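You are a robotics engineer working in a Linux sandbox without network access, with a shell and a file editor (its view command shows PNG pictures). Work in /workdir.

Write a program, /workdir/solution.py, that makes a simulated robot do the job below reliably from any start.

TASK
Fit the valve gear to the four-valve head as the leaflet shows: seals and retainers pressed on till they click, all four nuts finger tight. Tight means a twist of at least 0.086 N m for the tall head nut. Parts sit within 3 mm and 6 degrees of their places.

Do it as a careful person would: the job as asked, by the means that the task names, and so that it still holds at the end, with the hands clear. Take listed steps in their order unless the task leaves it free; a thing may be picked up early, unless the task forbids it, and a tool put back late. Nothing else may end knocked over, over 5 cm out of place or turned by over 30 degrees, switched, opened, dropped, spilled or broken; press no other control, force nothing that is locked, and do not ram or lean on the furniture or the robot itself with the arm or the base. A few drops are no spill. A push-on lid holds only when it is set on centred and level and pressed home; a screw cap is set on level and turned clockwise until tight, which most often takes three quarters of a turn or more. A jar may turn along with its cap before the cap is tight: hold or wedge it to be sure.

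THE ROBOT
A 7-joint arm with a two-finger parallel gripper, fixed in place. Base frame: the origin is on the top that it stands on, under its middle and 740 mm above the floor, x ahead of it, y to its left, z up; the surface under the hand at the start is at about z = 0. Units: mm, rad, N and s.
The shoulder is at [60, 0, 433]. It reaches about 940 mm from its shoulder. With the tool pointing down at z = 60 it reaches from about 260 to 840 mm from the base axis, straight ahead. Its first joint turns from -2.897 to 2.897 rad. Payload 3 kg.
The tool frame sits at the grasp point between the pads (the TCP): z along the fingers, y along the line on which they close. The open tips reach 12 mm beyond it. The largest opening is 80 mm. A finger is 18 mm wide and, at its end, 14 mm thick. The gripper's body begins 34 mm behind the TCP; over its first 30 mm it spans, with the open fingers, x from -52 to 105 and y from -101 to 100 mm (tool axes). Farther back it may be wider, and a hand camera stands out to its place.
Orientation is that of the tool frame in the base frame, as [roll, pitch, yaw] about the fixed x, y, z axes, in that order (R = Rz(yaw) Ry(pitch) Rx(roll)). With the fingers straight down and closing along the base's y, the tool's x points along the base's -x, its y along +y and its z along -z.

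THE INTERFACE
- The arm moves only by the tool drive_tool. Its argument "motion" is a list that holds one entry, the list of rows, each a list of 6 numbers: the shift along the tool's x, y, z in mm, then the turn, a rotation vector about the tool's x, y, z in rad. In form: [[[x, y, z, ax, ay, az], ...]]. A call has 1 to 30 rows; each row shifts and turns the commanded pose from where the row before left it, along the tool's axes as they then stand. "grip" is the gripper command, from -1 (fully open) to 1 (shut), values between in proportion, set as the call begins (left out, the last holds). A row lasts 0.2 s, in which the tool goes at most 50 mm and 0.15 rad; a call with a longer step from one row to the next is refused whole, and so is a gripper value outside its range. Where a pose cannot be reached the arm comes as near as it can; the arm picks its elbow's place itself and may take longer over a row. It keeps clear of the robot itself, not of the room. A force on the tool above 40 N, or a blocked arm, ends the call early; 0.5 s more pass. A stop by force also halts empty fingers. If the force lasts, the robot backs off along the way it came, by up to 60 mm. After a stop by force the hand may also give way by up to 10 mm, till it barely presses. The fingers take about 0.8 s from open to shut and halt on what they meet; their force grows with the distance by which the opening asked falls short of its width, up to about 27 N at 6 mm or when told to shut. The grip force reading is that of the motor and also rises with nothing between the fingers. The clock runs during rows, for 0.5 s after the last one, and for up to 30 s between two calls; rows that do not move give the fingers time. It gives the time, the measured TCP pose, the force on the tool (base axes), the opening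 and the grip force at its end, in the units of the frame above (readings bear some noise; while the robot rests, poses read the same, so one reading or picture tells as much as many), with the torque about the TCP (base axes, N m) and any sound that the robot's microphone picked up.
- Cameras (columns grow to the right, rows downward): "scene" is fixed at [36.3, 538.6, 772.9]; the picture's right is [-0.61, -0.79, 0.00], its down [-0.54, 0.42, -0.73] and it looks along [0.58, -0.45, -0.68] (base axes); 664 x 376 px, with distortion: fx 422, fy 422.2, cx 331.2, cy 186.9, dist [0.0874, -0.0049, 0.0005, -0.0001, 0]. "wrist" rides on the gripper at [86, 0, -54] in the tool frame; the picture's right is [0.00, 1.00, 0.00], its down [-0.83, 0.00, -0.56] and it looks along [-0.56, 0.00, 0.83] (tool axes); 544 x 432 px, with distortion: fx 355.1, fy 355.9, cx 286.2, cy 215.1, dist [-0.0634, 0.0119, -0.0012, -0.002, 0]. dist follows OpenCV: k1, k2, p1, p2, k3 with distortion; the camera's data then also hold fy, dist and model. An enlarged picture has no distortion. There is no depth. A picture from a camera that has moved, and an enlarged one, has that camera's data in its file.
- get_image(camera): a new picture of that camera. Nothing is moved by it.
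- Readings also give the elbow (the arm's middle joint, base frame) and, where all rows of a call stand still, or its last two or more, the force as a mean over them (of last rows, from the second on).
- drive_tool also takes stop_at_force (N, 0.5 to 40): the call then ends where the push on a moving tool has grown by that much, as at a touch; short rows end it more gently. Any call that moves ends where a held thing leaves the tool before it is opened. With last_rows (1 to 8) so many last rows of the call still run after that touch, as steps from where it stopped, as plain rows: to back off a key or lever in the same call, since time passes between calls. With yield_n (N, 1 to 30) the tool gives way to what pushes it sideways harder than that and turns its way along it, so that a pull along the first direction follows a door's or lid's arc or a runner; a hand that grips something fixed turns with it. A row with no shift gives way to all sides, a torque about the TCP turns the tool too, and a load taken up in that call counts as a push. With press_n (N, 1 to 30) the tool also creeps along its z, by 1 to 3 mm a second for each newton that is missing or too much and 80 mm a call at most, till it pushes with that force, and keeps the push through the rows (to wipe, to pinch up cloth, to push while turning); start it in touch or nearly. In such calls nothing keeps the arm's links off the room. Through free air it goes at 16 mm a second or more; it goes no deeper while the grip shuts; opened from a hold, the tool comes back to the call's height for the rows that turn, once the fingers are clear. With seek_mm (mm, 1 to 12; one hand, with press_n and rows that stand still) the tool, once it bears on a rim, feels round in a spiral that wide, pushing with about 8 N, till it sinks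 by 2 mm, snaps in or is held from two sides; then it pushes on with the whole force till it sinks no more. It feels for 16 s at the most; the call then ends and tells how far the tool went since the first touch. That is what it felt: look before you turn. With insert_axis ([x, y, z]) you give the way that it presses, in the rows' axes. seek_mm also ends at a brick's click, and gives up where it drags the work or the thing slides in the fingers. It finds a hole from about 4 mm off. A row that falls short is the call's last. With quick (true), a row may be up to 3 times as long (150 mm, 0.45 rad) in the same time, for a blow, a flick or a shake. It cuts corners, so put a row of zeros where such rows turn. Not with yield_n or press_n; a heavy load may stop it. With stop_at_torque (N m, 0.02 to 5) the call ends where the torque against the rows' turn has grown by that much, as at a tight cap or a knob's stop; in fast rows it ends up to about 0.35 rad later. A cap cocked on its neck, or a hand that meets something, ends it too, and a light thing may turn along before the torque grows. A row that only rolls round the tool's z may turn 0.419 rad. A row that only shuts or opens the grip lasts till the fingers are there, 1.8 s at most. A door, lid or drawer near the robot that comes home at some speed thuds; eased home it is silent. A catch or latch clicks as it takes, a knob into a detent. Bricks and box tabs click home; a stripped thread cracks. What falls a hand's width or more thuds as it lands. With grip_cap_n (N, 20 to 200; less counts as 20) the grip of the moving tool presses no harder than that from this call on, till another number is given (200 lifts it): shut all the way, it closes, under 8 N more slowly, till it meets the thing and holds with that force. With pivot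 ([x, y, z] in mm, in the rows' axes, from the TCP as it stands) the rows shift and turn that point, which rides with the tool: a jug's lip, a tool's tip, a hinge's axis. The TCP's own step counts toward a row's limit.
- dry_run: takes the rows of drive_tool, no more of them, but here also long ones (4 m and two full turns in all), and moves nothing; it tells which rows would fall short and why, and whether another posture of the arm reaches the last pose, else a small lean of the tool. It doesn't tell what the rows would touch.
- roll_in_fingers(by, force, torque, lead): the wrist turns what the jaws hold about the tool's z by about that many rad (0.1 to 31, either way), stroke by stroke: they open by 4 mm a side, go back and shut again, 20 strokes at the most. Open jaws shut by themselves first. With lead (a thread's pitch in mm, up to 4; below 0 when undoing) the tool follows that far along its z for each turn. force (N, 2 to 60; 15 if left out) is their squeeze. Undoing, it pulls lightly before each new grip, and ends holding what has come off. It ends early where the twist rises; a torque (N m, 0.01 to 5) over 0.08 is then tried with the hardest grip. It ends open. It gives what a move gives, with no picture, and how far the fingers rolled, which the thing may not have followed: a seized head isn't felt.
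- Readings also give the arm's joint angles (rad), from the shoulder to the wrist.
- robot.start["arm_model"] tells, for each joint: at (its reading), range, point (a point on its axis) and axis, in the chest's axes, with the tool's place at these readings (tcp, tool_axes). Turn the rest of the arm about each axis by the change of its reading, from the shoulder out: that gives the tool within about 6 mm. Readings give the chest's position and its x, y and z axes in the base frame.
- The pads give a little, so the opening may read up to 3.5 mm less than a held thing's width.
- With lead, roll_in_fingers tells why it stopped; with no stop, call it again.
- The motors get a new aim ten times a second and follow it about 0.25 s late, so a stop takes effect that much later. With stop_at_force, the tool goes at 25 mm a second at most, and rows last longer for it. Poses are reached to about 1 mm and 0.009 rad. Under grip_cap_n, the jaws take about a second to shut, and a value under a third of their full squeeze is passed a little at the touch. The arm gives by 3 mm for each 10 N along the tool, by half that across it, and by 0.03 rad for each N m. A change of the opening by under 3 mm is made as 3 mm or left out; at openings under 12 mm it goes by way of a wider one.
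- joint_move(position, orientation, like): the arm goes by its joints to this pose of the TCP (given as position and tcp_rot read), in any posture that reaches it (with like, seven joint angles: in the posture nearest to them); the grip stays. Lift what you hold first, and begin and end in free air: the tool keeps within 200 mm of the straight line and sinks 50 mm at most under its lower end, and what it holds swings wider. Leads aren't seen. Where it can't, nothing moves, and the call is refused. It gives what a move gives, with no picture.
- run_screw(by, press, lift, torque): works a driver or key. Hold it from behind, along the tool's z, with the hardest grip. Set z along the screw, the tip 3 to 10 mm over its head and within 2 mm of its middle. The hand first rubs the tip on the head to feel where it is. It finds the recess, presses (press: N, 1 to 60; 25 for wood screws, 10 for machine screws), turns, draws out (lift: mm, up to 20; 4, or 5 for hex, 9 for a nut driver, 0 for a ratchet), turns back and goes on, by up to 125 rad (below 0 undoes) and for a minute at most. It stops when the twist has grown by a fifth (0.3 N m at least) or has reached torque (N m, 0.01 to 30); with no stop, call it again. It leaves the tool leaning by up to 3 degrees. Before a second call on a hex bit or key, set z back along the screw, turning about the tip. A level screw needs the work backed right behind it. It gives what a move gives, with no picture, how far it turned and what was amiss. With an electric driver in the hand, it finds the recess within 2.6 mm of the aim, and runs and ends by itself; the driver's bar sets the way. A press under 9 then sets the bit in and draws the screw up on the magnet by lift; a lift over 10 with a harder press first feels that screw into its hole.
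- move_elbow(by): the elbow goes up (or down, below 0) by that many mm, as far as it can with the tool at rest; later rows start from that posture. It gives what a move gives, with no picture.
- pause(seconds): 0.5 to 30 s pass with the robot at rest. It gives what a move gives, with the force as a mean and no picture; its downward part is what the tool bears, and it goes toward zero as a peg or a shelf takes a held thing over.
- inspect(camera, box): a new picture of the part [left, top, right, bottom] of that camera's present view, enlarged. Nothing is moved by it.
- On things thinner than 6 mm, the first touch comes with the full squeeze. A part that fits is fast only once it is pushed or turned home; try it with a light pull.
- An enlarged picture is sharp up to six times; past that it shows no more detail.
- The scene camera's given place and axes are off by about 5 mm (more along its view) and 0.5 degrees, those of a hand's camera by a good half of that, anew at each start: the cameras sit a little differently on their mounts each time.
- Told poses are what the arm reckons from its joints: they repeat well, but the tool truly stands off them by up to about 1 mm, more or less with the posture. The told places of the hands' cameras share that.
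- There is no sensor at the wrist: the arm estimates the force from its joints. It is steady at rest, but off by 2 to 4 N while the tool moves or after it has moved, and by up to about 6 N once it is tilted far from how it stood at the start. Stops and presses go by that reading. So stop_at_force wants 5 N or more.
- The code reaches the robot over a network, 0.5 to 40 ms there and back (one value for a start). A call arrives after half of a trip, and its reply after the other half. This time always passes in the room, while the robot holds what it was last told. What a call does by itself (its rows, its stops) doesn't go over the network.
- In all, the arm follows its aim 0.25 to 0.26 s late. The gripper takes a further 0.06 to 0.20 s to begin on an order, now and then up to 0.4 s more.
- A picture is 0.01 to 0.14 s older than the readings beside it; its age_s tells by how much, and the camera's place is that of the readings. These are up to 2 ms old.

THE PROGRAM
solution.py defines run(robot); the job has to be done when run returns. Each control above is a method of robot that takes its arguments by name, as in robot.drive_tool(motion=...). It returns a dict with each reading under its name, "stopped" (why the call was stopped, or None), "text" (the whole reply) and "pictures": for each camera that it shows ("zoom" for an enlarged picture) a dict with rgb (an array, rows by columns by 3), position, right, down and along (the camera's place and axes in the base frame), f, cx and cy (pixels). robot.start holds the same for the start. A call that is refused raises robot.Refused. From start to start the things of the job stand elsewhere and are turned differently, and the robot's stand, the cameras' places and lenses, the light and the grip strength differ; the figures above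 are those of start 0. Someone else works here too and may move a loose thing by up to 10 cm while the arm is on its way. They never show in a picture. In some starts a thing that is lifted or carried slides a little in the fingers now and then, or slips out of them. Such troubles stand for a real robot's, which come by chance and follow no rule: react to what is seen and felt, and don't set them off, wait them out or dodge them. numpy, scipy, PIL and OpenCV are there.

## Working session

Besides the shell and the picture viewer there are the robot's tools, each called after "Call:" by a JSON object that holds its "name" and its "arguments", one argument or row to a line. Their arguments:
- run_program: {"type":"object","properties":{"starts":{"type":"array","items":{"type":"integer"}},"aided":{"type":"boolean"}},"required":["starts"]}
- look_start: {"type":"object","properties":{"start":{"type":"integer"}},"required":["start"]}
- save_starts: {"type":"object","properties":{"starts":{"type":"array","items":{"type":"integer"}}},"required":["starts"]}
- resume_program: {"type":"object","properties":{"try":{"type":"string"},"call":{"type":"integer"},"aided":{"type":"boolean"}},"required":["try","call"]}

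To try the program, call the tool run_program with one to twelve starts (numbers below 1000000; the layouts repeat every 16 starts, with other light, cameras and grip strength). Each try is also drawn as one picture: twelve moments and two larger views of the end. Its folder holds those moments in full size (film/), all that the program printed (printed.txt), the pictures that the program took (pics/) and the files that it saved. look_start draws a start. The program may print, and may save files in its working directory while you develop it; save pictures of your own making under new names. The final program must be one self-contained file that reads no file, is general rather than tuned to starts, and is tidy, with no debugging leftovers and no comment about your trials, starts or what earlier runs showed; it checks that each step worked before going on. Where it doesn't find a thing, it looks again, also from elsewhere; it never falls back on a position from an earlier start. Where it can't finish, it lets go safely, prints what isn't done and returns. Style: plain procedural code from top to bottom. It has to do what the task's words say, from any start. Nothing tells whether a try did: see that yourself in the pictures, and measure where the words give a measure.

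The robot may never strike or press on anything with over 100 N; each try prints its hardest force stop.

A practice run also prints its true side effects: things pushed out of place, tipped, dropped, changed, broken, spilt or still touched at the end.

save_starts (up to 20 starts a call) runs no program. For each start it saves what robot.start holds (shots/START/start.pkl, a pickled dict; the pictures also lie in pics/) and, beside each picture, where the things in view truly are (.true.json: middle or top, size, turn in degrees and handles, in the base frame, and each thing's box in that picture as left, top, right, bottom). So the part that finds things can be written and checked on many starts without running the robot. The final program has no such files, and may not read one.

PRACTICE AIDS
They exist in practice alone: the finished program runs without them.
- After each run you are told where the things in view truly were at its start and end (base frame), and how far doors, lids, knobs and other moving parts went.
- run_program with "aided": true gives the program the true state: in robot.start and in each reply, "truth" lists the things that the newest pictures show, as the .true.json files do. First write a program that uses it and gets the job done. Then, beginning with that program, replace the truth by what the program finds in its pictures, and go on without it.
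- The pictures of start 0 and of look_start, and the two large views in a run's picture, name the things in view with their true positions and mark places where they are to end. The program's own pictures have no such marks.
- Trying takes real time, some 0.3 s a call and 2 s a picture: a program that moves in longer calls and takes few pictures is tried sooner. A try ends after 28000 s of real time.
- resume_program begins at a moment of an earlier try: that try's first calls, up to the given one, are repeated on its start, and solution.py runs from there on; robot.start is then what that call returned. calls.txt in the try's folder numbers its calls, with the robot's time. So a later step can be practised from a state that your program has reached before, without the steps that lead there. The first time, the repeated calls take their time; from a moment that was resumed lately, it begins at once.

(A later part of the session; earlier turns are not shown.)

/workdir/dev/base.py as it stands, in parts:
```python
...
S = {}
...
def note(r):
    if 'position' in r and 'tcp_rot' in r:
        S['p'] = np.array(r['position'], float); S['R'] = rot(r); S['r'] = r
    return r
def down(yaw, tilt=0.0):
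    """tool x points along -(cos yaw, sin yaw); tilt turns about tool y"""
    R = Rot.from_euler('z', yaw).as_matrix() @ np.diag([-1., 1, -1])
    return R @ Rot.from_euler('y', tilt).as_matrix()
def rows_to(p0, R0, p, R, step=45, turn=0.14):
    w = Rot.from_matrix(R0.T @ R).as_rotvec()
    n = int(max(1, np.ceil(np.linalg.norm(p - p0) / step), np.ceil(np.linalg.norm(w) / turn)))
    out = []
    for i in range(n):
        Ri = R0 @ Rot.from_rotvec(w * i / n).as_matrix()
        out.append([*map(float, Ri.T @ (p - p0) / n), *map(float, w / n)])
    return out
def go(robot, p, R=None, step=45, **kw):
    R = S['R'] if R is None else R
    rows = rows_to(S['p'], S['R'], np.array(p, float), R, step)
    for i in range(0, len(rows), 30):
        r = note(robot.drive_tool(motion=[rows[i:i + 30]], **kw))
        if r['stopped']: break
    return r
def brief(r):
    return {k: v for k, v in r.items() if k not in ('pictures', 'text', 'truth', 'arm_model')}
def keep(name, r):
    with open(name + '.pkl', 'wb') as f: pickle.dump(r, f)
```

```bash
cd /workdir && ls -R runs/003_start0 | head -80; cat runs/003_start0/calls.txt | cut -c1-200
```

```text
runs/003_start0:
calls.txt
film
film.png
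pics
printed.txt
solution.py

runs/003_start0/film:
00_0s.png
01_0s.png
02_0s.png
03_6s.png
04_6s.png
05_6s.png
06_6s.png
07_6s.png
08_6s.png
09_6s.png
10_6s.png
11_6s.png

runs/003_start0/pics:
000_scene.json
000_scene.png
000_wrist.json
000_wrist.png
001_zoom.json
001_zoom.png
002_zoom.json
002_zoom.png
003_zoom.json
003_zoom.png
004_zoom.json
004_zoom.png
005_zoom.json
005_zoom.png
006_zoom.json
006_zoom.png
007_zoom.json
007_zoom.png
008_zoom.json
008_zoom.png
009_zoom.json
009_zoom.png
010_zoom.json
010_zoom.png
013_wrist.json
013_wrist.png
016_wrist.json
016_wrist.png
017_zoom.json
017_zoom.png
018_zoom.json
018_zoom.png
019_zoom.json
019_zoom.png
020_zoom.json
020_zoom.png
021_zoom.json
021_zoom.png
022_zoom.json
022_zoom.png
023_zoom.json
023_zoom.png
024_zoom.json
024_zoom.png
025_zoom.json
025_zoom.png
026_zoom.json
026_zoom.png
027_zoom.json
027_zoom.png
028_zoom.json
028_zoom.png
1 0.0 s inspect
2 0.1 s inspect
3 0.1 s inspect
4 0.1 s inspect
5 0.1 s inspect
6 0.1 s inspect
7 0.1 s inspect
8 0.2 s inspect
9 0.2 s inspect
10 0.2 s inspect
11 1.7 s drive_tool
12 4.7 s drive_tool
13 4.7 s get_image
14 6.0 s drive_tool
15 6.0 s get_image
16 6.1 s inspect
17 6.1 s inspect
18 6.1 s inspect
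19 6.1 s inspect
20 6.2 s inspect
21 6.2 s inspect
22 6.2 s inspect
23 6.2 s inspect
24 6.2 s inspect
25 6.3 s inspect
26 6.3 s inspect
27 6.3 s inspect
```

View /workdir/runs/003_start0/pics/016_wrist.png

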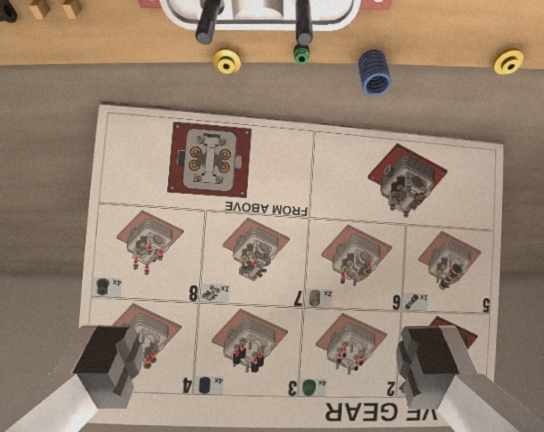

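```bash
cd /workdir && cat > dev/mont.py <<'EOF'
import sys
from PIL import Image, ImageDraw
def mont(files, out, cols=3, scale=1.0, label=True):
    ims=[Image.open(f).convert('RGB') for f in files]
    ims=[i.resize((int(i.width*scale),int(i.height*scale)),Image.LANCZOS) for i in ims]
    w=max(i.width for i in ims); h=max(i.height for i in ims)
    M=Image.new('RGB',(w*min(cols,len(ims)),h*((len(ims)+cols-1)//cols)))
    for j,i in enumerate(ims):
        if label: ImageDraw.Draw(i).text((3,3),files[j].split('/')[-1],fill=(255,255,0))
        M.paste(i,((j%cols)*w,(j//cols)*h))
    M.save(out)
if __name__=='__main__':
    mont(sys.argv[4:],sys.argv[1],int(sys.argv[2]),float(sys.argv[3]))
EOF
python3 dev/mont.py /tmp/m.png 3 1 runs/003_start0/pics/00[2-9]_zoom.png runs/003_start0/pics/010_zoom.png; cat runs/003_start0/pics/017_zoom.json
```

```text
{"position": [549.4, 50.9, 275.9], "right": [1.0, 0.0049, -0.0032], "down": [0.0054, -0.5385, 0.8426], "along": [0.0025, -0.8426, -0.5385], "f": 964.3, "cx": 825.2, "cy": 612.8, "age_s": 0.046}
```

View /tmp/m.png

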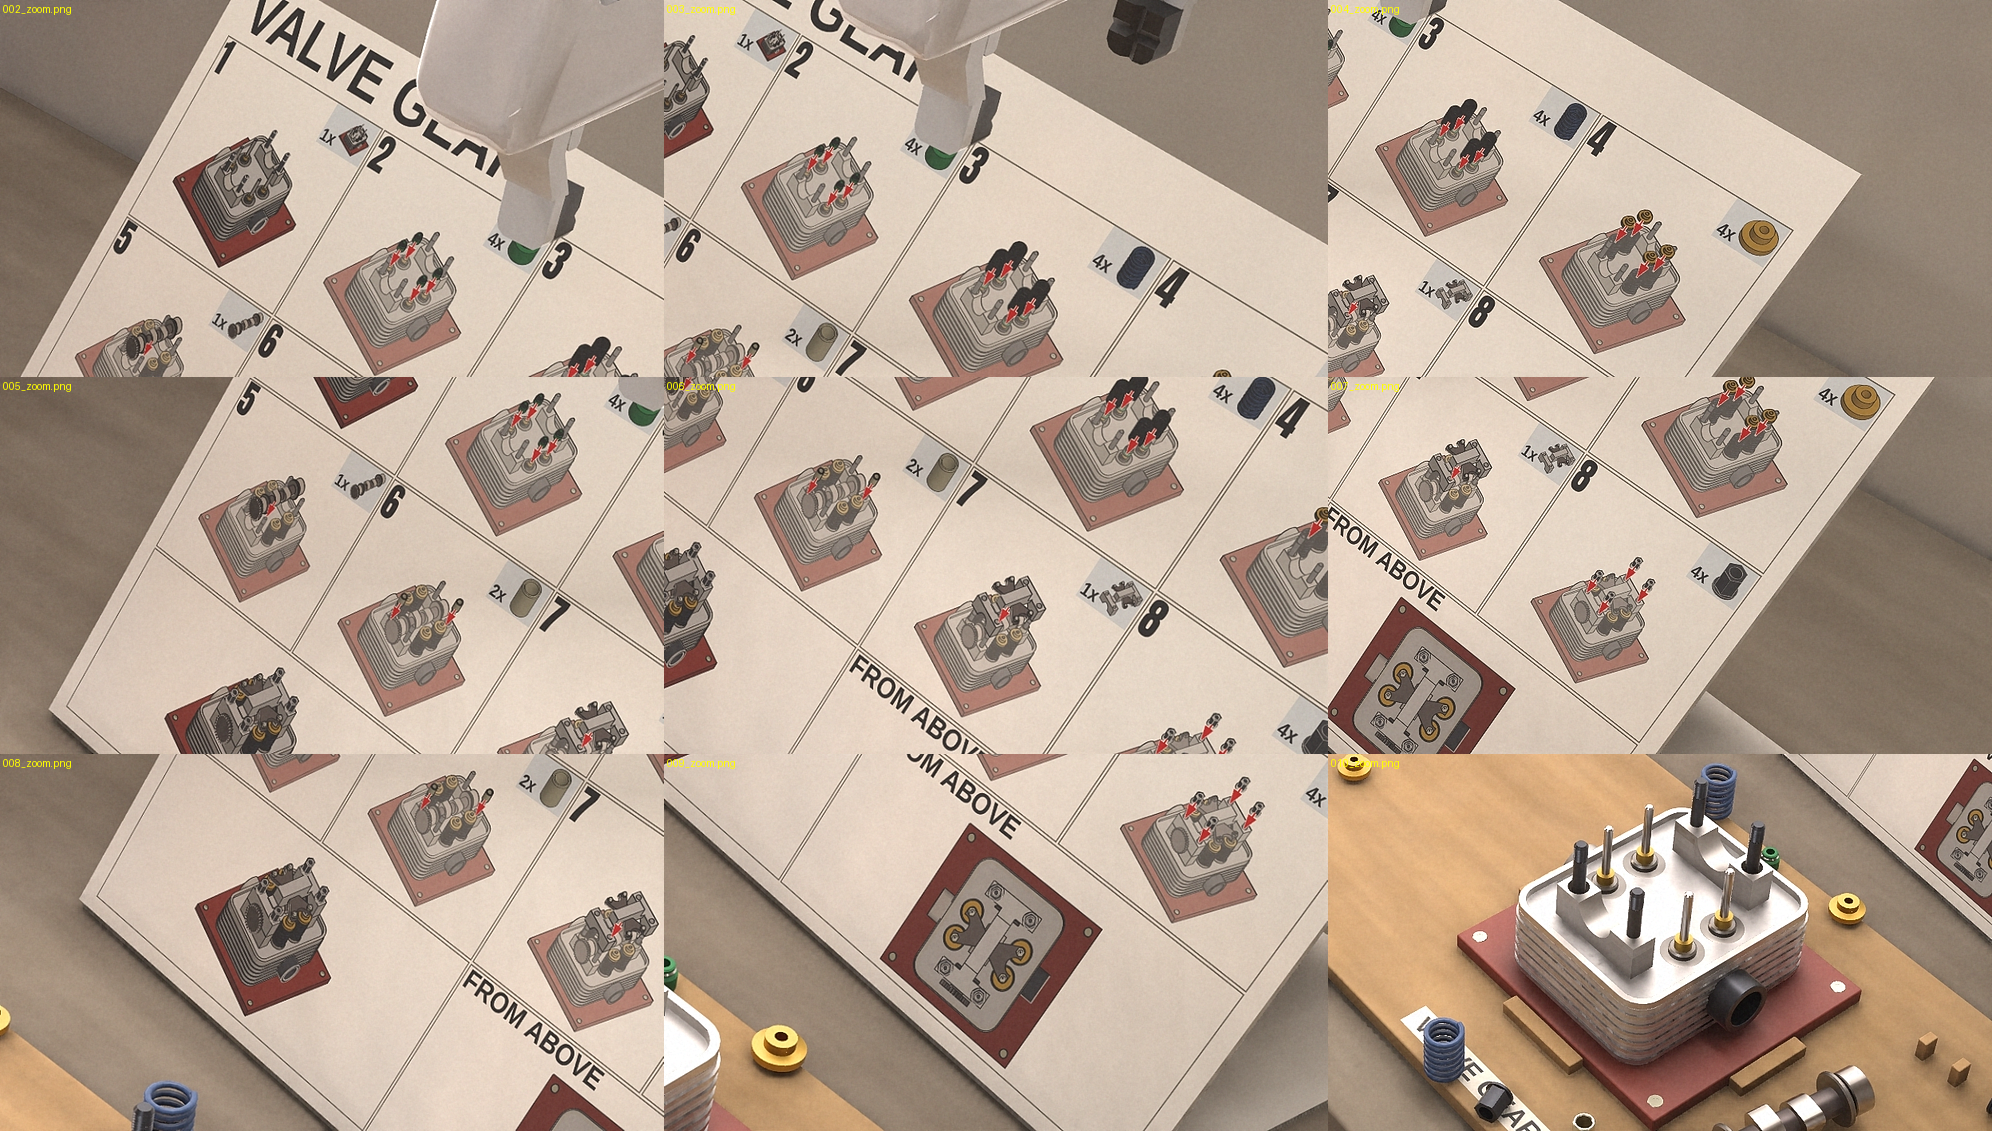

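```bash
cd /workdir && cat >> dev/base.py <<'EOF'
CAM = np.array([86., 0, -54]); ALONG = np.array([-0.5608, 0, 0.8279])
def view_pose(target, yaw, tilt, dist):
    R = down(yaw, tilt)
    return np.array(target, float) - R @ (CAM + ALONG * dist), R
def proj(pic, P):
    d = np.atleast_2d(P) - pic['position']
    z = d @ pic['along']; x = d @ pic['right'] / z; y = d @ pic['down'] / z
    if 'dist' in pic:
        k1, k2, p1, p2, k3 = pic['dist']; r2 = x * x + y * y
        g = 1 + k1 * r2 + k2 * r2 * r2 + k3 * r2 ** 3
        x, y = x * g + 2 * p1 * x * y + p2 * (r2 + 2 * x * x), y * g + p1 * (r2 + 2 * y * y) + 2 * p2 * x * y
    return np.c_[pic['f'] * x + pic['cx'], pic.get('fy', pic['f']) * y + pic['cy']]
def zoom(robot, u, v, k, camera='wrist'):
    W, H = (544, 432) if camera == 'wrist' else (664, 376)
    w, h = W / k, H / k
    l = min(max(u - w / 2, 0), W - w); t = min(max(v - h / 2, 0), H - h)
    return robot.inspect(camera=camera, box=[int(l), int(t), int(l + w), int(t + h)])
EOF
cat dev/base.py > solution.py; cat >> solution.py <<'EOF'
def run(robot):
    note(robot.start)
    r = go(robot, [550, -50, 370], down(0))
    r = go(robot, [550, -50, 370], down(-np.pi/2))
    r = go(robot, [550, -50, 260], down(-np.pi/2, -0.4))
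    for u,v in [(210,160),(405,180),(150,245),(255,250),(360,255),(450,262),(255,340),(355,342)]:
        r=zoom(robot,u,v,5); print(r['text'])
    r = go(robot, [550, 0, 330], down(0))
    H=[595,15,70]
    for yaw,tilt,d in [(0,0.595,230),(0,0,230),(0,-0.5,260),(np.pi/2,0.595,230),(np.pi/2,0,230),(-np.pi/2,0,230),(-np.pi/2,-0.6,250)]:
        p,R=view_pose(H,yaw,tilt,d)
        print(p, robot.dry_run(motion=[rows_to(S['p'],S['R'],p,R,500,1)])['text'])
        go(robot,(S['p']+p)/2+[0,0,80],Rot.from_matrix([S['R'],R]).mean().as_matrix())
        r=go(robot,p,R); print(r['position'],r['stopped'])
        r=robot.get_image(camera='wrist')
        zoom(robot,286,215,2)
EOF
```

```text
(no output)
```

Call:
{"name": "run_program", "arguments": {
  "starts": [0],
  "aided": true
}}

```text
start 0: the program ran to its end; ended at 32 s after 47 calls; force stops 0; side effects: none; picture: runs/004_start0/film.png
truly, at the start (base frame, mm): valve spring middle [702.0, 180.0, 17.0], turned -33.0 degrees; valve spring middle [625.0, -116.0, 29.0], turned -119.0 degrees; valve spring middle [875.0, -5.0, 29.0], turned 36.0 degrees; valve spring middle [555.0, 153.0, 29.0], turned -93.0 degrees; camshaft middle [404.0, 48.0, 32.0], turned 172.0 degrees; hollow dowel middle [240.0, 52.0, 20.0], turned -64.0 degrees; hollow dowel middle [471.0, 123.0, 20.0], turned 87.0 degrees; rocker carrier middle [275.0, -40.0, 32.0], turned 180.0 degrees; stem seal middle [436.0, 132.0, 18.0], turned -91.0 degrees; spring retainer middle [783.0, -74.0, 18.0], turned 55.0 degrees; stem seal middle [567.0, -108.0, 18.0], turned 160.0 degrees; spring retainer middle [737.0, -110.0, 18.0], turned 154.0 degrees; stem seal middle [877.0, -96.0, 18.0], turned -39.0 degrees; spring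 retainer middle [507.0, -115.0, 18.0], turned 158.0 degrees; stem seal middle [832.0, -115.0, 18.0], turned -5.0 degrees; spring retainer middle [796.0, 48.0, 18.0], turned -61.0 degrees
truly, at the end (base frame, mm): valve spring middle [625.0, -116.0, 29.0], turned -119.0 degrees; valve spring middle [555.0, 153.0, 29.0], turned -93.0 degrees; camshaft middle [404.0, 48.0, 32.0], turned 172.0 degrees; hollow dowel middle [240.0, 52.0, 20.0], turned -64.0 degrees; hollow dowel middle [471.0, 123.0, 20.0], turned 87.0 degrees; rocker carrier middle [275.0, -40.0, 32.0], turned 180.0 degrees; stem seal middle [436.0, 132.0, 18.0], turned -91.0 degrees; spring retainer middle [783.0, -74.0, 18.0], turned 55.0 degrees; spring retainer middle [737.0, -110.0, 18.0], turned 154.0 degrees; stem seal middle [877.0, -96.0, 18.0], turned -39.0 degrees; stem seal middle [832.0, -115.0, 18.0], turned -5.0 degrees; spring retainer middle [796.0, 48.0, 18.0], turned -61.0 degrees; tall head nut middle [516.0, 149.0, 19.0], turned -157.0 degrees; tall head nut middle [337.0, 154.0, 19.0], turned -137.0 degrees; tall head nut middle [345.0, -71.0, 19.0], turned -87.0 degrees; tall head nut middle [202.0, 80.0, 19.0], turned -139.0 degrees
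4.93 times; it has an f, cx and cy of its own
4.84 times; it has an f, cx and cy of its own
4.85 times; it has an f, cx and cy of its own
4.96 times; it has an f, cx and cy of its own
4.90 times; it has an f, cx and cy of its own
4.72 times; it has an f, cx and cy of its own
4.86 times; it has an f, cx and cy of its own
4.80 times; it has an f, cx and cy of its own
[635.86578769  15.         207.06644207] every row is in reach
[636.7, 14.7, 206.8] None
[552.016  15.    206.417] every row is in reach
[552.4, 14.4, 205.8] None
[465.20425634  15.         182.84021582] every row is in reach
[465.9, 14.9, 182.9] None
[595.          55.86578769 207.06644207] every row is in reach
[596.0, 55.8, 207.0] None
[595.    -27.984 206.417] every row is in reach
[596.0, -27.4, 206.2] None
[595.     57.984 206.417] every row is in reach
[595.2, 59.1, 206.0] None
[595.         146.1093727  165.65209363] every row is in reach
[594.7, 145.6, 165.9] None
```

```bash
cd /workdir && ls runs/004_start0/pics/*.png; python3 - <<'EOF'
from PIL import Image
import glob
fs=sorted(glob.glob('runs/004_start0/pics/*zoom.png'))
M=Image.new('RGB',(544*4,432*2))
for j,f in enumerate(fs[:8]): M.paste(Image.open(f).rotate(180),((j%4)*544,(j//4)*432))
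M.save('/tmp/m.png')
import sys; sys.path.insert(0,'dev')
from mont import mont
mont(fs[8:],'/tmp/m2.png',4)
EOF
```

```text
runs/004_start0/pics/000_scene.png
runs/004_start0/pics/000_wrist.png
runs/004_start0/pics/005_zoom.png
runs/004_start0/pics/006_zoom.png
runs/004_start0/pics/007_zoom.png
runs/004_start0/pics/008_zoom.png
runs/004_start0/pics/009_zoom.png
runs/004_start0/pics/010_zoom.png
runs/004_start0/pics/011_zoom.png
runs/004_start0/pics/012_zoom.png
runs/004_start0/pics/018_wrist.png
runs/004_start0/pics/019_zoom.png
runs/004_start0/pics/023_wrist.png
runs/004_start0/pics/024_zoom.png
runs/004_start0/pics/029_wrist.png
runs/004_start0/pics/030_zoom.png
runs/004_start0/pics/034_wrist.png
runs/004_start0/pics/035_zoom.png
runs/004_start0/pics/040_wrist.png
runs/004_start0/pics/041_zoom.png
runs/004_start0/pics/046_wrist.png
runs/004_start0/pics/047_zoom.png
runs/004_start0/pics/051_wrist.png
runs/004_start0/pics/052_zoom.png
```

View /tmp/m.png

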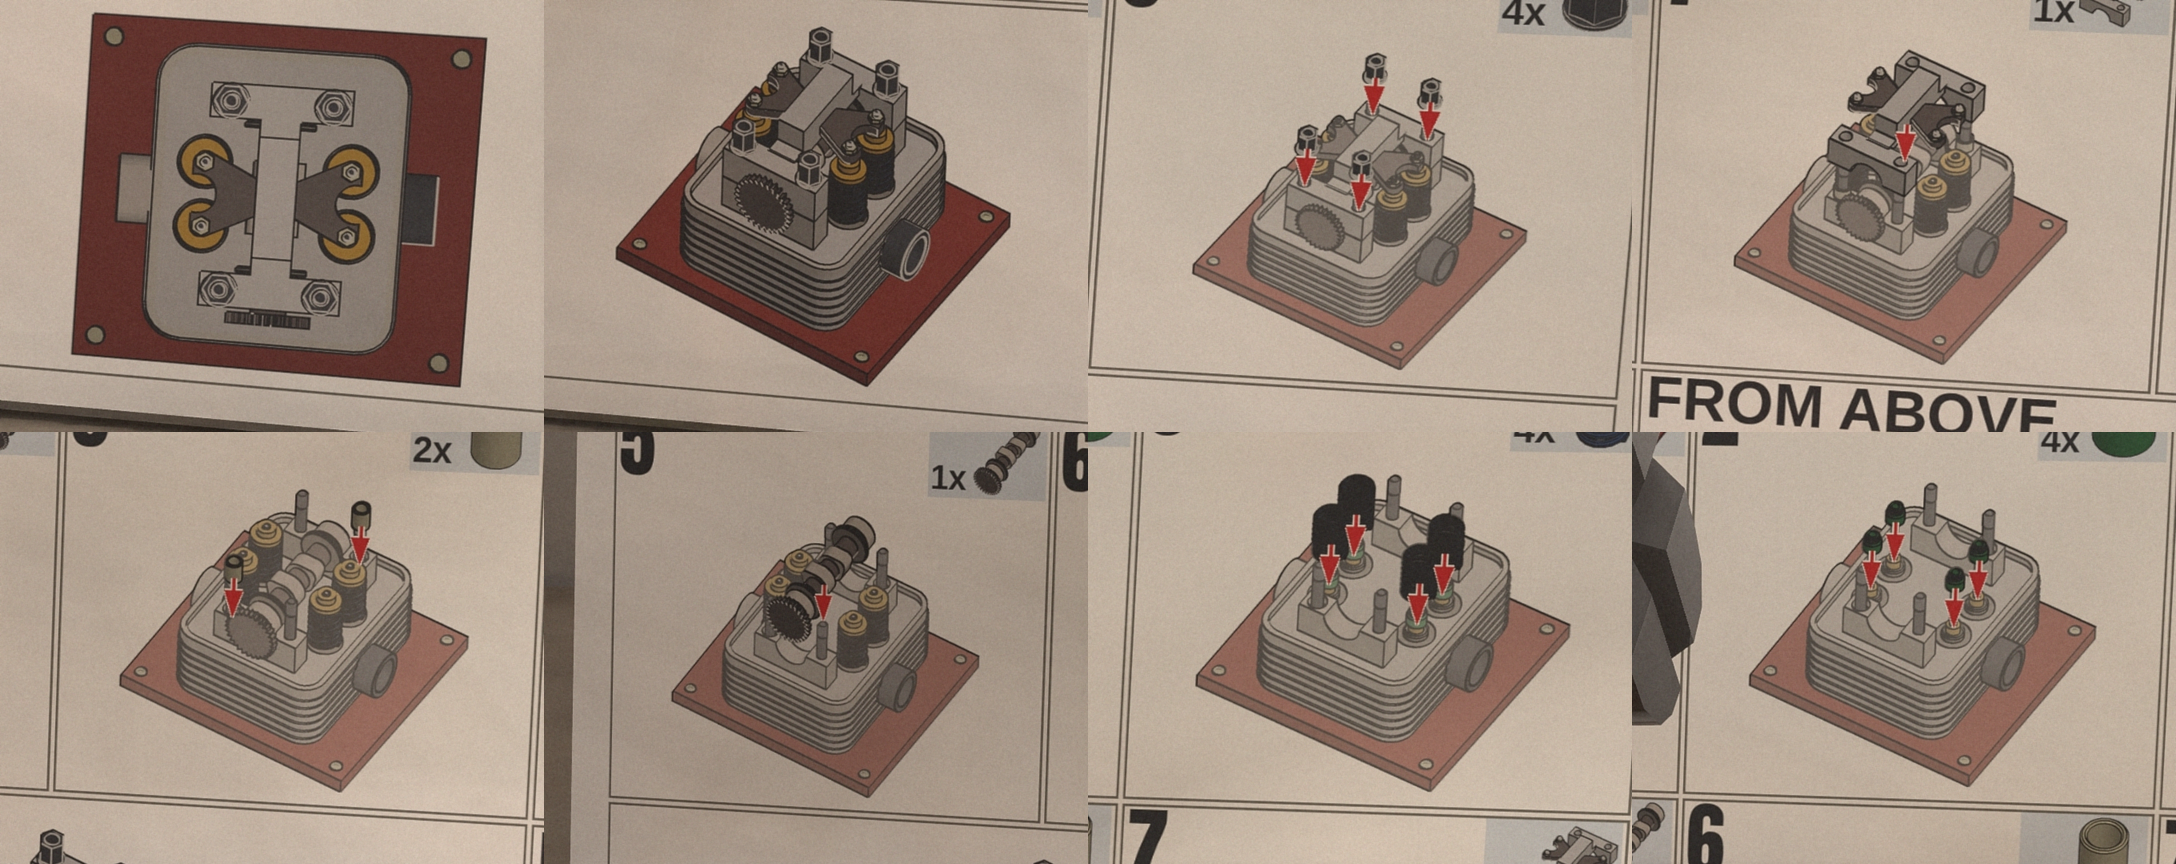

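View /tmp/m2.png

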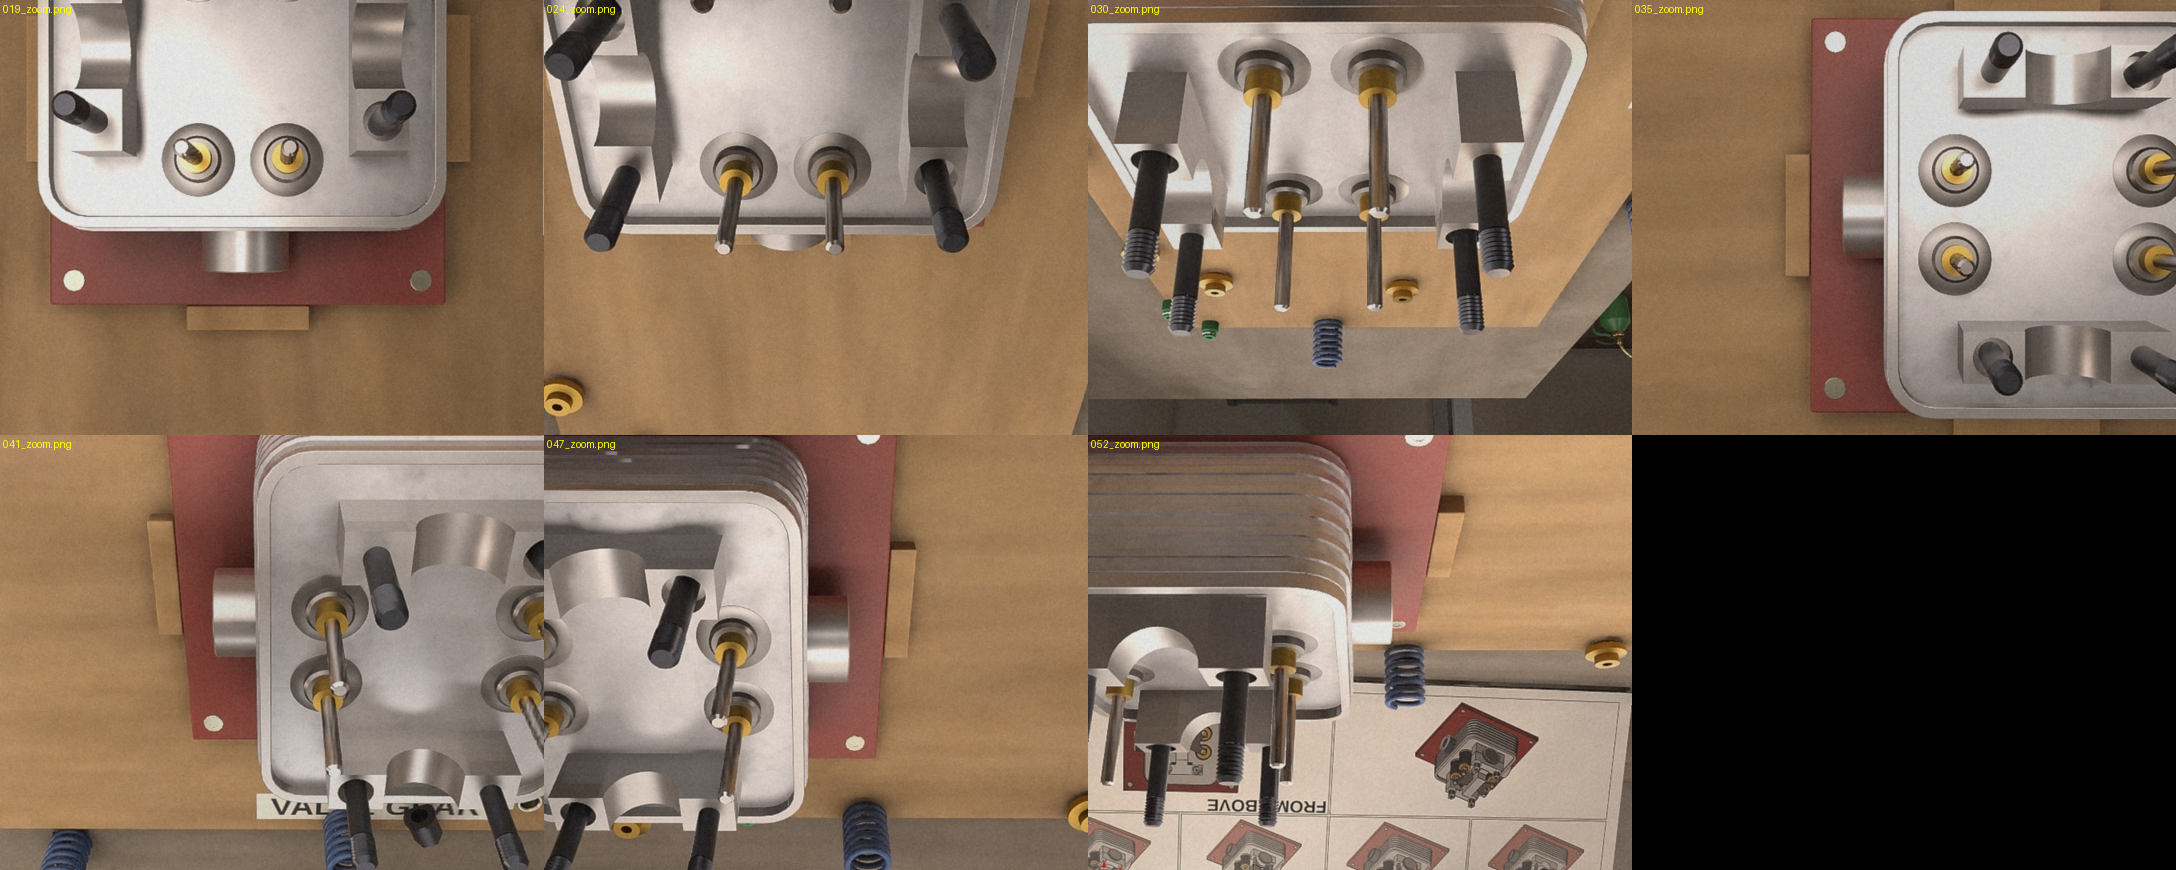

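```bash
cd /workdir && cat dev/base.py > solution.py; cat >> solution.py <<'EOF'
def run(robot):
    note(robot.start)
    sc=robot.start['pictures']['scene']
    out={}
    def shot(name,r):
        out[name]=dict(pic=list(r['pictures'].values())[0],r=brief(S['r'])); print(name, r['text'])
    t0=time.time()
    # the hand, seen by the fixed camera
    a=np.arctan2(sc['along'][1],sc['along'][0])
    P=np.array([330,300,430.])
    for nm,R in [('side',down(a+np.pi/2,0)),('front',down(a,0))]:
        go(robot,[400,50,430],down(0)); go(robot,P,R)
        u,v=proj(sc,P+[0,0,50])[0]
        shot('hand_'+nm,zoom(robot,u,v,1.3,'scene'))
        u,v=proj(sc,P+[0,0,10])[0]
        shot('fing_'+nm,zoom(robot,u,v,3,'scene'))
    go(robot,[400,50,330],down(0))
    for g in (-1,-0.5,-0.7,1):
        r=note(robot.drive_tool(motion=[[[0]*6]],grip=g)); print(g,r['finger_gap'],r['gripper_force'],r['t'])
        shot('g%.1f'%g,zoom(robot,286,350,3) if g>-1 else zoom(robot,130,350,4))
    r=note(robot.drive_tool(motion=[[[0]*6]],grip=-1))
    things=dict(spring=[555,153,29],seal=[436,132,18],ret=[507,-115,18],dowel=[471,123,20],nut=[516,149,19],nut2=[337,154,19],cam=[404,48,32],car=[275,-40,32])
    for n,c in things.items():
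        big=n in('cam','car')
        views=[(0,0.595,170),(0,-0.3,170)] if not big else [(0,0.595,200),(0,0,200),(np.pi/2,0,200),(-np.pi/2,0,200)]
        if n=='car': views=[(0,0.595,200),(np.pi/2,0,200),(-np.pi/2,0,200),(np.pi/2,-0.4,200),(2.8,-0.4,200)]
        if n=='ret': views=[(0,0.595,170),(0,0,170)]
        for i,(yaw,tilt,d) in enumerate(views):
            p,R=view_pose(c,yaw,tilt,d)
            go(robot,[*S['p'][:2],230]); 
            go(robot,[*p[:2],230],down(yaw/2,tilt));go(robot,[*p[:2],230],R)
            r=go(robot,p,R); print(n,i,p,r['position'],r['stopped'])
            shot('%s%d'%(n,i),zoom(robot,286,215,2.2 if big else 6))
            if abs(yaw)>1: go(robot,[*S['p'][:2],230]);go(robot,S['p'],down(yaw/2,0))
    keep('survey',out)
    print(time.time()-t0)
EOF
```

```text
(no output)
```

Call:
{"name": "run_program", "arguments": {
  "starts": [0],
  "aided": true
}}

```text
start 0: the program ran to its end; ended at 144 s after 135 calls; force stops 0; side effects: none; picture: runs/005_start0/film.png
truly, at the start (base frame, mm): valve spring middle [702.0, 180.0, 17.0], turned -33.0 degrees; valve spring middle [625.0, -116.0, 29.0], turned -119.0 degrees; valve spring middle [875.0, -5.0, 29.0], turned 36.0 degrees; valve spring middle [555.0, 153.0, 29.0], turned -93.0 degrees; camshaft middle [404.0, 48.0, 32.0], turned 172.0 degrees; hollow dowel middle [240.0, 52.0, 20.0], turned -64.0 degrees; hollow dowel middle [471.0, 123.0, 20.0], turned 87.0 degrees; rocker carrier middle [275.0, -40.0, 32.0], turned 180.0 degrees; stem seal middle [436.0, 132.0, 18.0], turned -91.0 degrees; spring retainer middle [783.0, -74.0, 18.0], turned 55.0 degrees; stem seal middle [567.0, -108.0, 18.0], turned 160.0 degrees; spring retainer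 middle [737.0, -110.0, 18.0], turned 154.0 degrees; stem seal middle [877.0, -96.0, 18.0], turned -39.0 degrees; spring retainer middle [507.0, -115.0, 18.0], turned 158.0 degrees; stem seal middle [832.0, -115.0, 18.0], turned -5.0 degrees; spring retainer middle [796.0, 48.0, 18.0], turned -61.0 degrees
truly, at the end (base frame, mm): valve spring middle [702.0, 180.0, 17.0], turned -33.0 degrees; valve spring middle [625.0, -116.0, 29.0], turned -119.0 degrees; valve spring middle [875.0, -5.0, 29.0], turned 36.0 degrees; valve spring middle [555.0, 153.0, 29.0], turned -93.0 degrees; camshaft middle [404.0, 48.0, 32.0], turned 172.0 degrees; hollow dowel middle [240.0, 52.0, 20.0], turned -64.0 degrees; hollow dowel middle [471.0, 123.0, 20.0], turned 87.0 degrees; rocker carrier middle [275.0, -40.0, 32.0], turned 180.0 degrees; stem seal middle [436.0, 132.0, 18.0], turned -91.0 degrees; spring retainer middle [783.0, -74.0, 18.0], turned 55.0 degrees; stem seal middle [567.0, -108.0, 18.0], turned 160.0 degrees; spring retainer middle [737.0, -110.0, 18.0], turned 154.0 degrees; stem seal middle [877.0, -96.0, 18.0], turned -39.0 degrees; spring retainer middle [507.0, -115.0, 18.0], turned 158.0 degrees; stem seal middle [832.0, -115.0, 18.0], turned -5.0 degrees; spring retainer middle [796.0, 48.0, 18.0], turned -61.0 degrees
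105.9] None
spring0 5.97 times; it has an f, cx and cy of its own
spring 1 [520.44666925 153.         109.10977643] [520.6, 152.5, 109.6] None
spring1 5.97 times; it has an f, cx and cy of its own
seal 0 [476.88861651 132.          95.06899497] [476.2, 131.6, 96.0] None
seal0 5.97 times; it has an f, cx and cy of its own
seal 1 [401.44666925 132.          98.10977643] [402.3, 131.9, 98.2] None
seal1 5.97 times; it has an f, cx and cy of its own
ret 0 [ 547.88861651 -115.           95.06899497] [548.2, -115.0, 94.9] None
ret0 5.97 times; it has an f, cx and cy of its own
ret 1 [ 497.664 -115.     104.743] [498.7, -114.7, 104.6] None
ret1 5.97 times; it has an f, cx and cy of its own
dowel 0 [511.88861651 123.          97.06899497] [511.0, 123.4, 96.8] None
dowel0 5.97 times; it has an f, cx and cy of its own
dowel 1 [436.44666925 123.         100.10977643] [437.1, 123.2, 99.8] None
dowel1 5.97 times; it has an f, cx and cy of its own
nut 0 [556.88861651 149.          96.06899497] [556.7, 148.1, 95.5] None
nut0 5.97 times; it has an f, cx and cy of its own
nut 1 [481.44666925 149.          99.10977643] [481.9, 149.2, 99.3] None
nut1 5.97 times; it has an f, cx and cy of its own
nut2 0 [377.88861651 154.          96.06899497] [377.7, 152.6, 95.6] None
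nut20 5.97 times; it has an f, cx and cy of its own
nut2 1 [302.44666925 154.          99.10977643] [311.1, 153.7, 182.9] None
nut21 5.97 times; it has an f, cx and cy of its own
cam 0 [444.8772021   48.         139.06771852] [445.4, 47.5, 138.7] None
cam0 2.17 times; it has an f, cx and cy of its own
cam 1 [377.84  48.   143.58] [377.6, 48.0, 143.9] None
cam1 2.17 times; it has an f, cx and cy of its own
cam 2 [404.    21.84 143.58] [404.3, 21.6, 143.4] None
cam2 2.17 times; it has an f, cx and cy of its own
cam 3 [404.    74.16 143.58] [404.6, 73.9, 144.0] None
cam3 2.17 times; it has an f, cx and cy of its own
car 0 [315.8772021  -40.         139.06771852] [316.4, -38.7, 139.3] None
car0 2.17 times; it has an f, cx and cy of its own
car 1 [275.   -66.16 143.58] [285.8, -60.9, 229.5] None
car1 2.17 times; it has an f, cx and cy of its own
car 2 [275.   -13.84 143.58] [287.6, -50.5, 227.2] None
car2 2.17 times; it has an f, cx and cy of its own
car 3 [ 275.         -107.54625424  124.58480188] [292.2, -52.9, 231.6] None
car3 2.17 times; it has an f, cx and cy of its own
car 4 [338.64358977 -62.62719476 124.58480188] [338.2, -62.5, 125.4] None
car4 2.17 times; it has an f, cx and cy of its own
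66.71780109405518
```

```bash
cd /workdir; ls runs/*/ | tail -12
```

```text
pics
printed.txt
solution.py

runs/005_start0/:
calls.txt
film
film.png
pics
printed.txt
solution.py
survey.pkl
```

```bash
cd /workdir; cat runs/005_start0/printed.txt | head -30; cat > dev/showpk.py <<'EOF'
import sys,pickle,numpy as np
from PIL import Image, ImageDraw
def sheet(items,out,cols=4,scale=1.0):
    ims=[]
    for n,a in items:
        i=Image.fromarray(np.ascontiguousarray(a))
        if scale!=1: i=i.resize((int(i.width*scale),int(i.height*scale)),Image.LANCZOS)
        ImageDraw.Draw(i).text((3,3),n,fill=(255,255,0)); ims.append(i)
    w=max(i.width for i in ims); h=max(i.height for i in ims)
    M=Image.new('RGB',(w*min(cols,len(ims)),h*((len(ims)+cols-1)//cols)))
    for j,i in enumerate(ims): M.paste(i,((j%cols)*w,(j//cols)*h))
    M.save(out)
if __name__=='__main__':
    d=pickle.load(open(sys.argv[1],'rb'))
    keys=[k for k in d if any(k.startswith(p) for p in sys.argv[5:])]
    sheet([(k,d[k]['pic']['rgb']) for k in keys],sys.argv[2],int(sys.argv[3]),float(sys.argv[4]))
EOF
python3 dev/showpk.py runs/005_start0/survey.pkl /tmp/m.png 3 1 hand fing g; python3 dev/showpk.py runs/005_start0/survey.pkl /tmp/m2.png 4 0.9 spring seal ret dowel nut
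```

```text
hand_side 1.32 times; it has an f, cx and cy of its own
fing_side 3.00 times; it has an f, cx and cy of its own
hand_front 1.32 times; it has an f, cx and cy of its own
fing_front 3.00 times; it has an f, cx and cy of its own
-1 80.0 0.2 11.6
g-1.0 3.78 times; it has an f, cx and cy of its own
-0.5 60.0 0.1 12.5
g-0.5 2.91 times; it has an f, cx and cy of its own
-0.7 68.0 0.1 13.4
g-0.7 2.91 times; it has an f, cx and cy of its own
1 0.0 20.5 14.8
g1.0 2.91 times; it has an f, cx and cy of its own
spring 0 [595.88861651 153.         106.06899497] [596.1, 151.8, 105.9] None
spring0 5.97 times; it has an f, cx and cy of its own
spring 1 [520.44666925 153.         109.10977643] [520.6, 152.5, 109.6] None
spring1 5.97 times; it has an f, cx and cy of its own
seal 0 [476.88861651 132.          95.06899497] [476.2, 131.6, 96.0] None
seal0 5.97 times; it has an f, cx and cy of its own
seal 1 [401.44666925 132.          98.10977643] [402.3, 131.9, 98.2] None
seal1 5.97 times; it has an f, cx and cy of its own
ret 0 [ 547.88861651 -115.           95.06899497] [548.2, -115.0, 94.9] None
ret0 5.97 times; it has an f, cx and cy of its own
ret 1 [ 497.664 -115.     104.743] [498.7, -114.7, 104.6] None
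ret1 5.97 times; it has an f, cx and cy of its own
dowel 0 [511.88861651 123.          97.06899497] [511.0, 123.4, 96.8] None
dowel0 5.97 times; it has an f, cx and cy of its own
dowel 1 [436.44666925 123.         100.10977643] [437.1, 123.2, 99.8] None
dowel1 5.97 times; it has an f, cx and cy of its own
nut 0 [556.88861651 149.          96.06899497] [556.7, 148.1, 95.5] None
nut0 5.97 times; it has an f, cx and cy of its own
```

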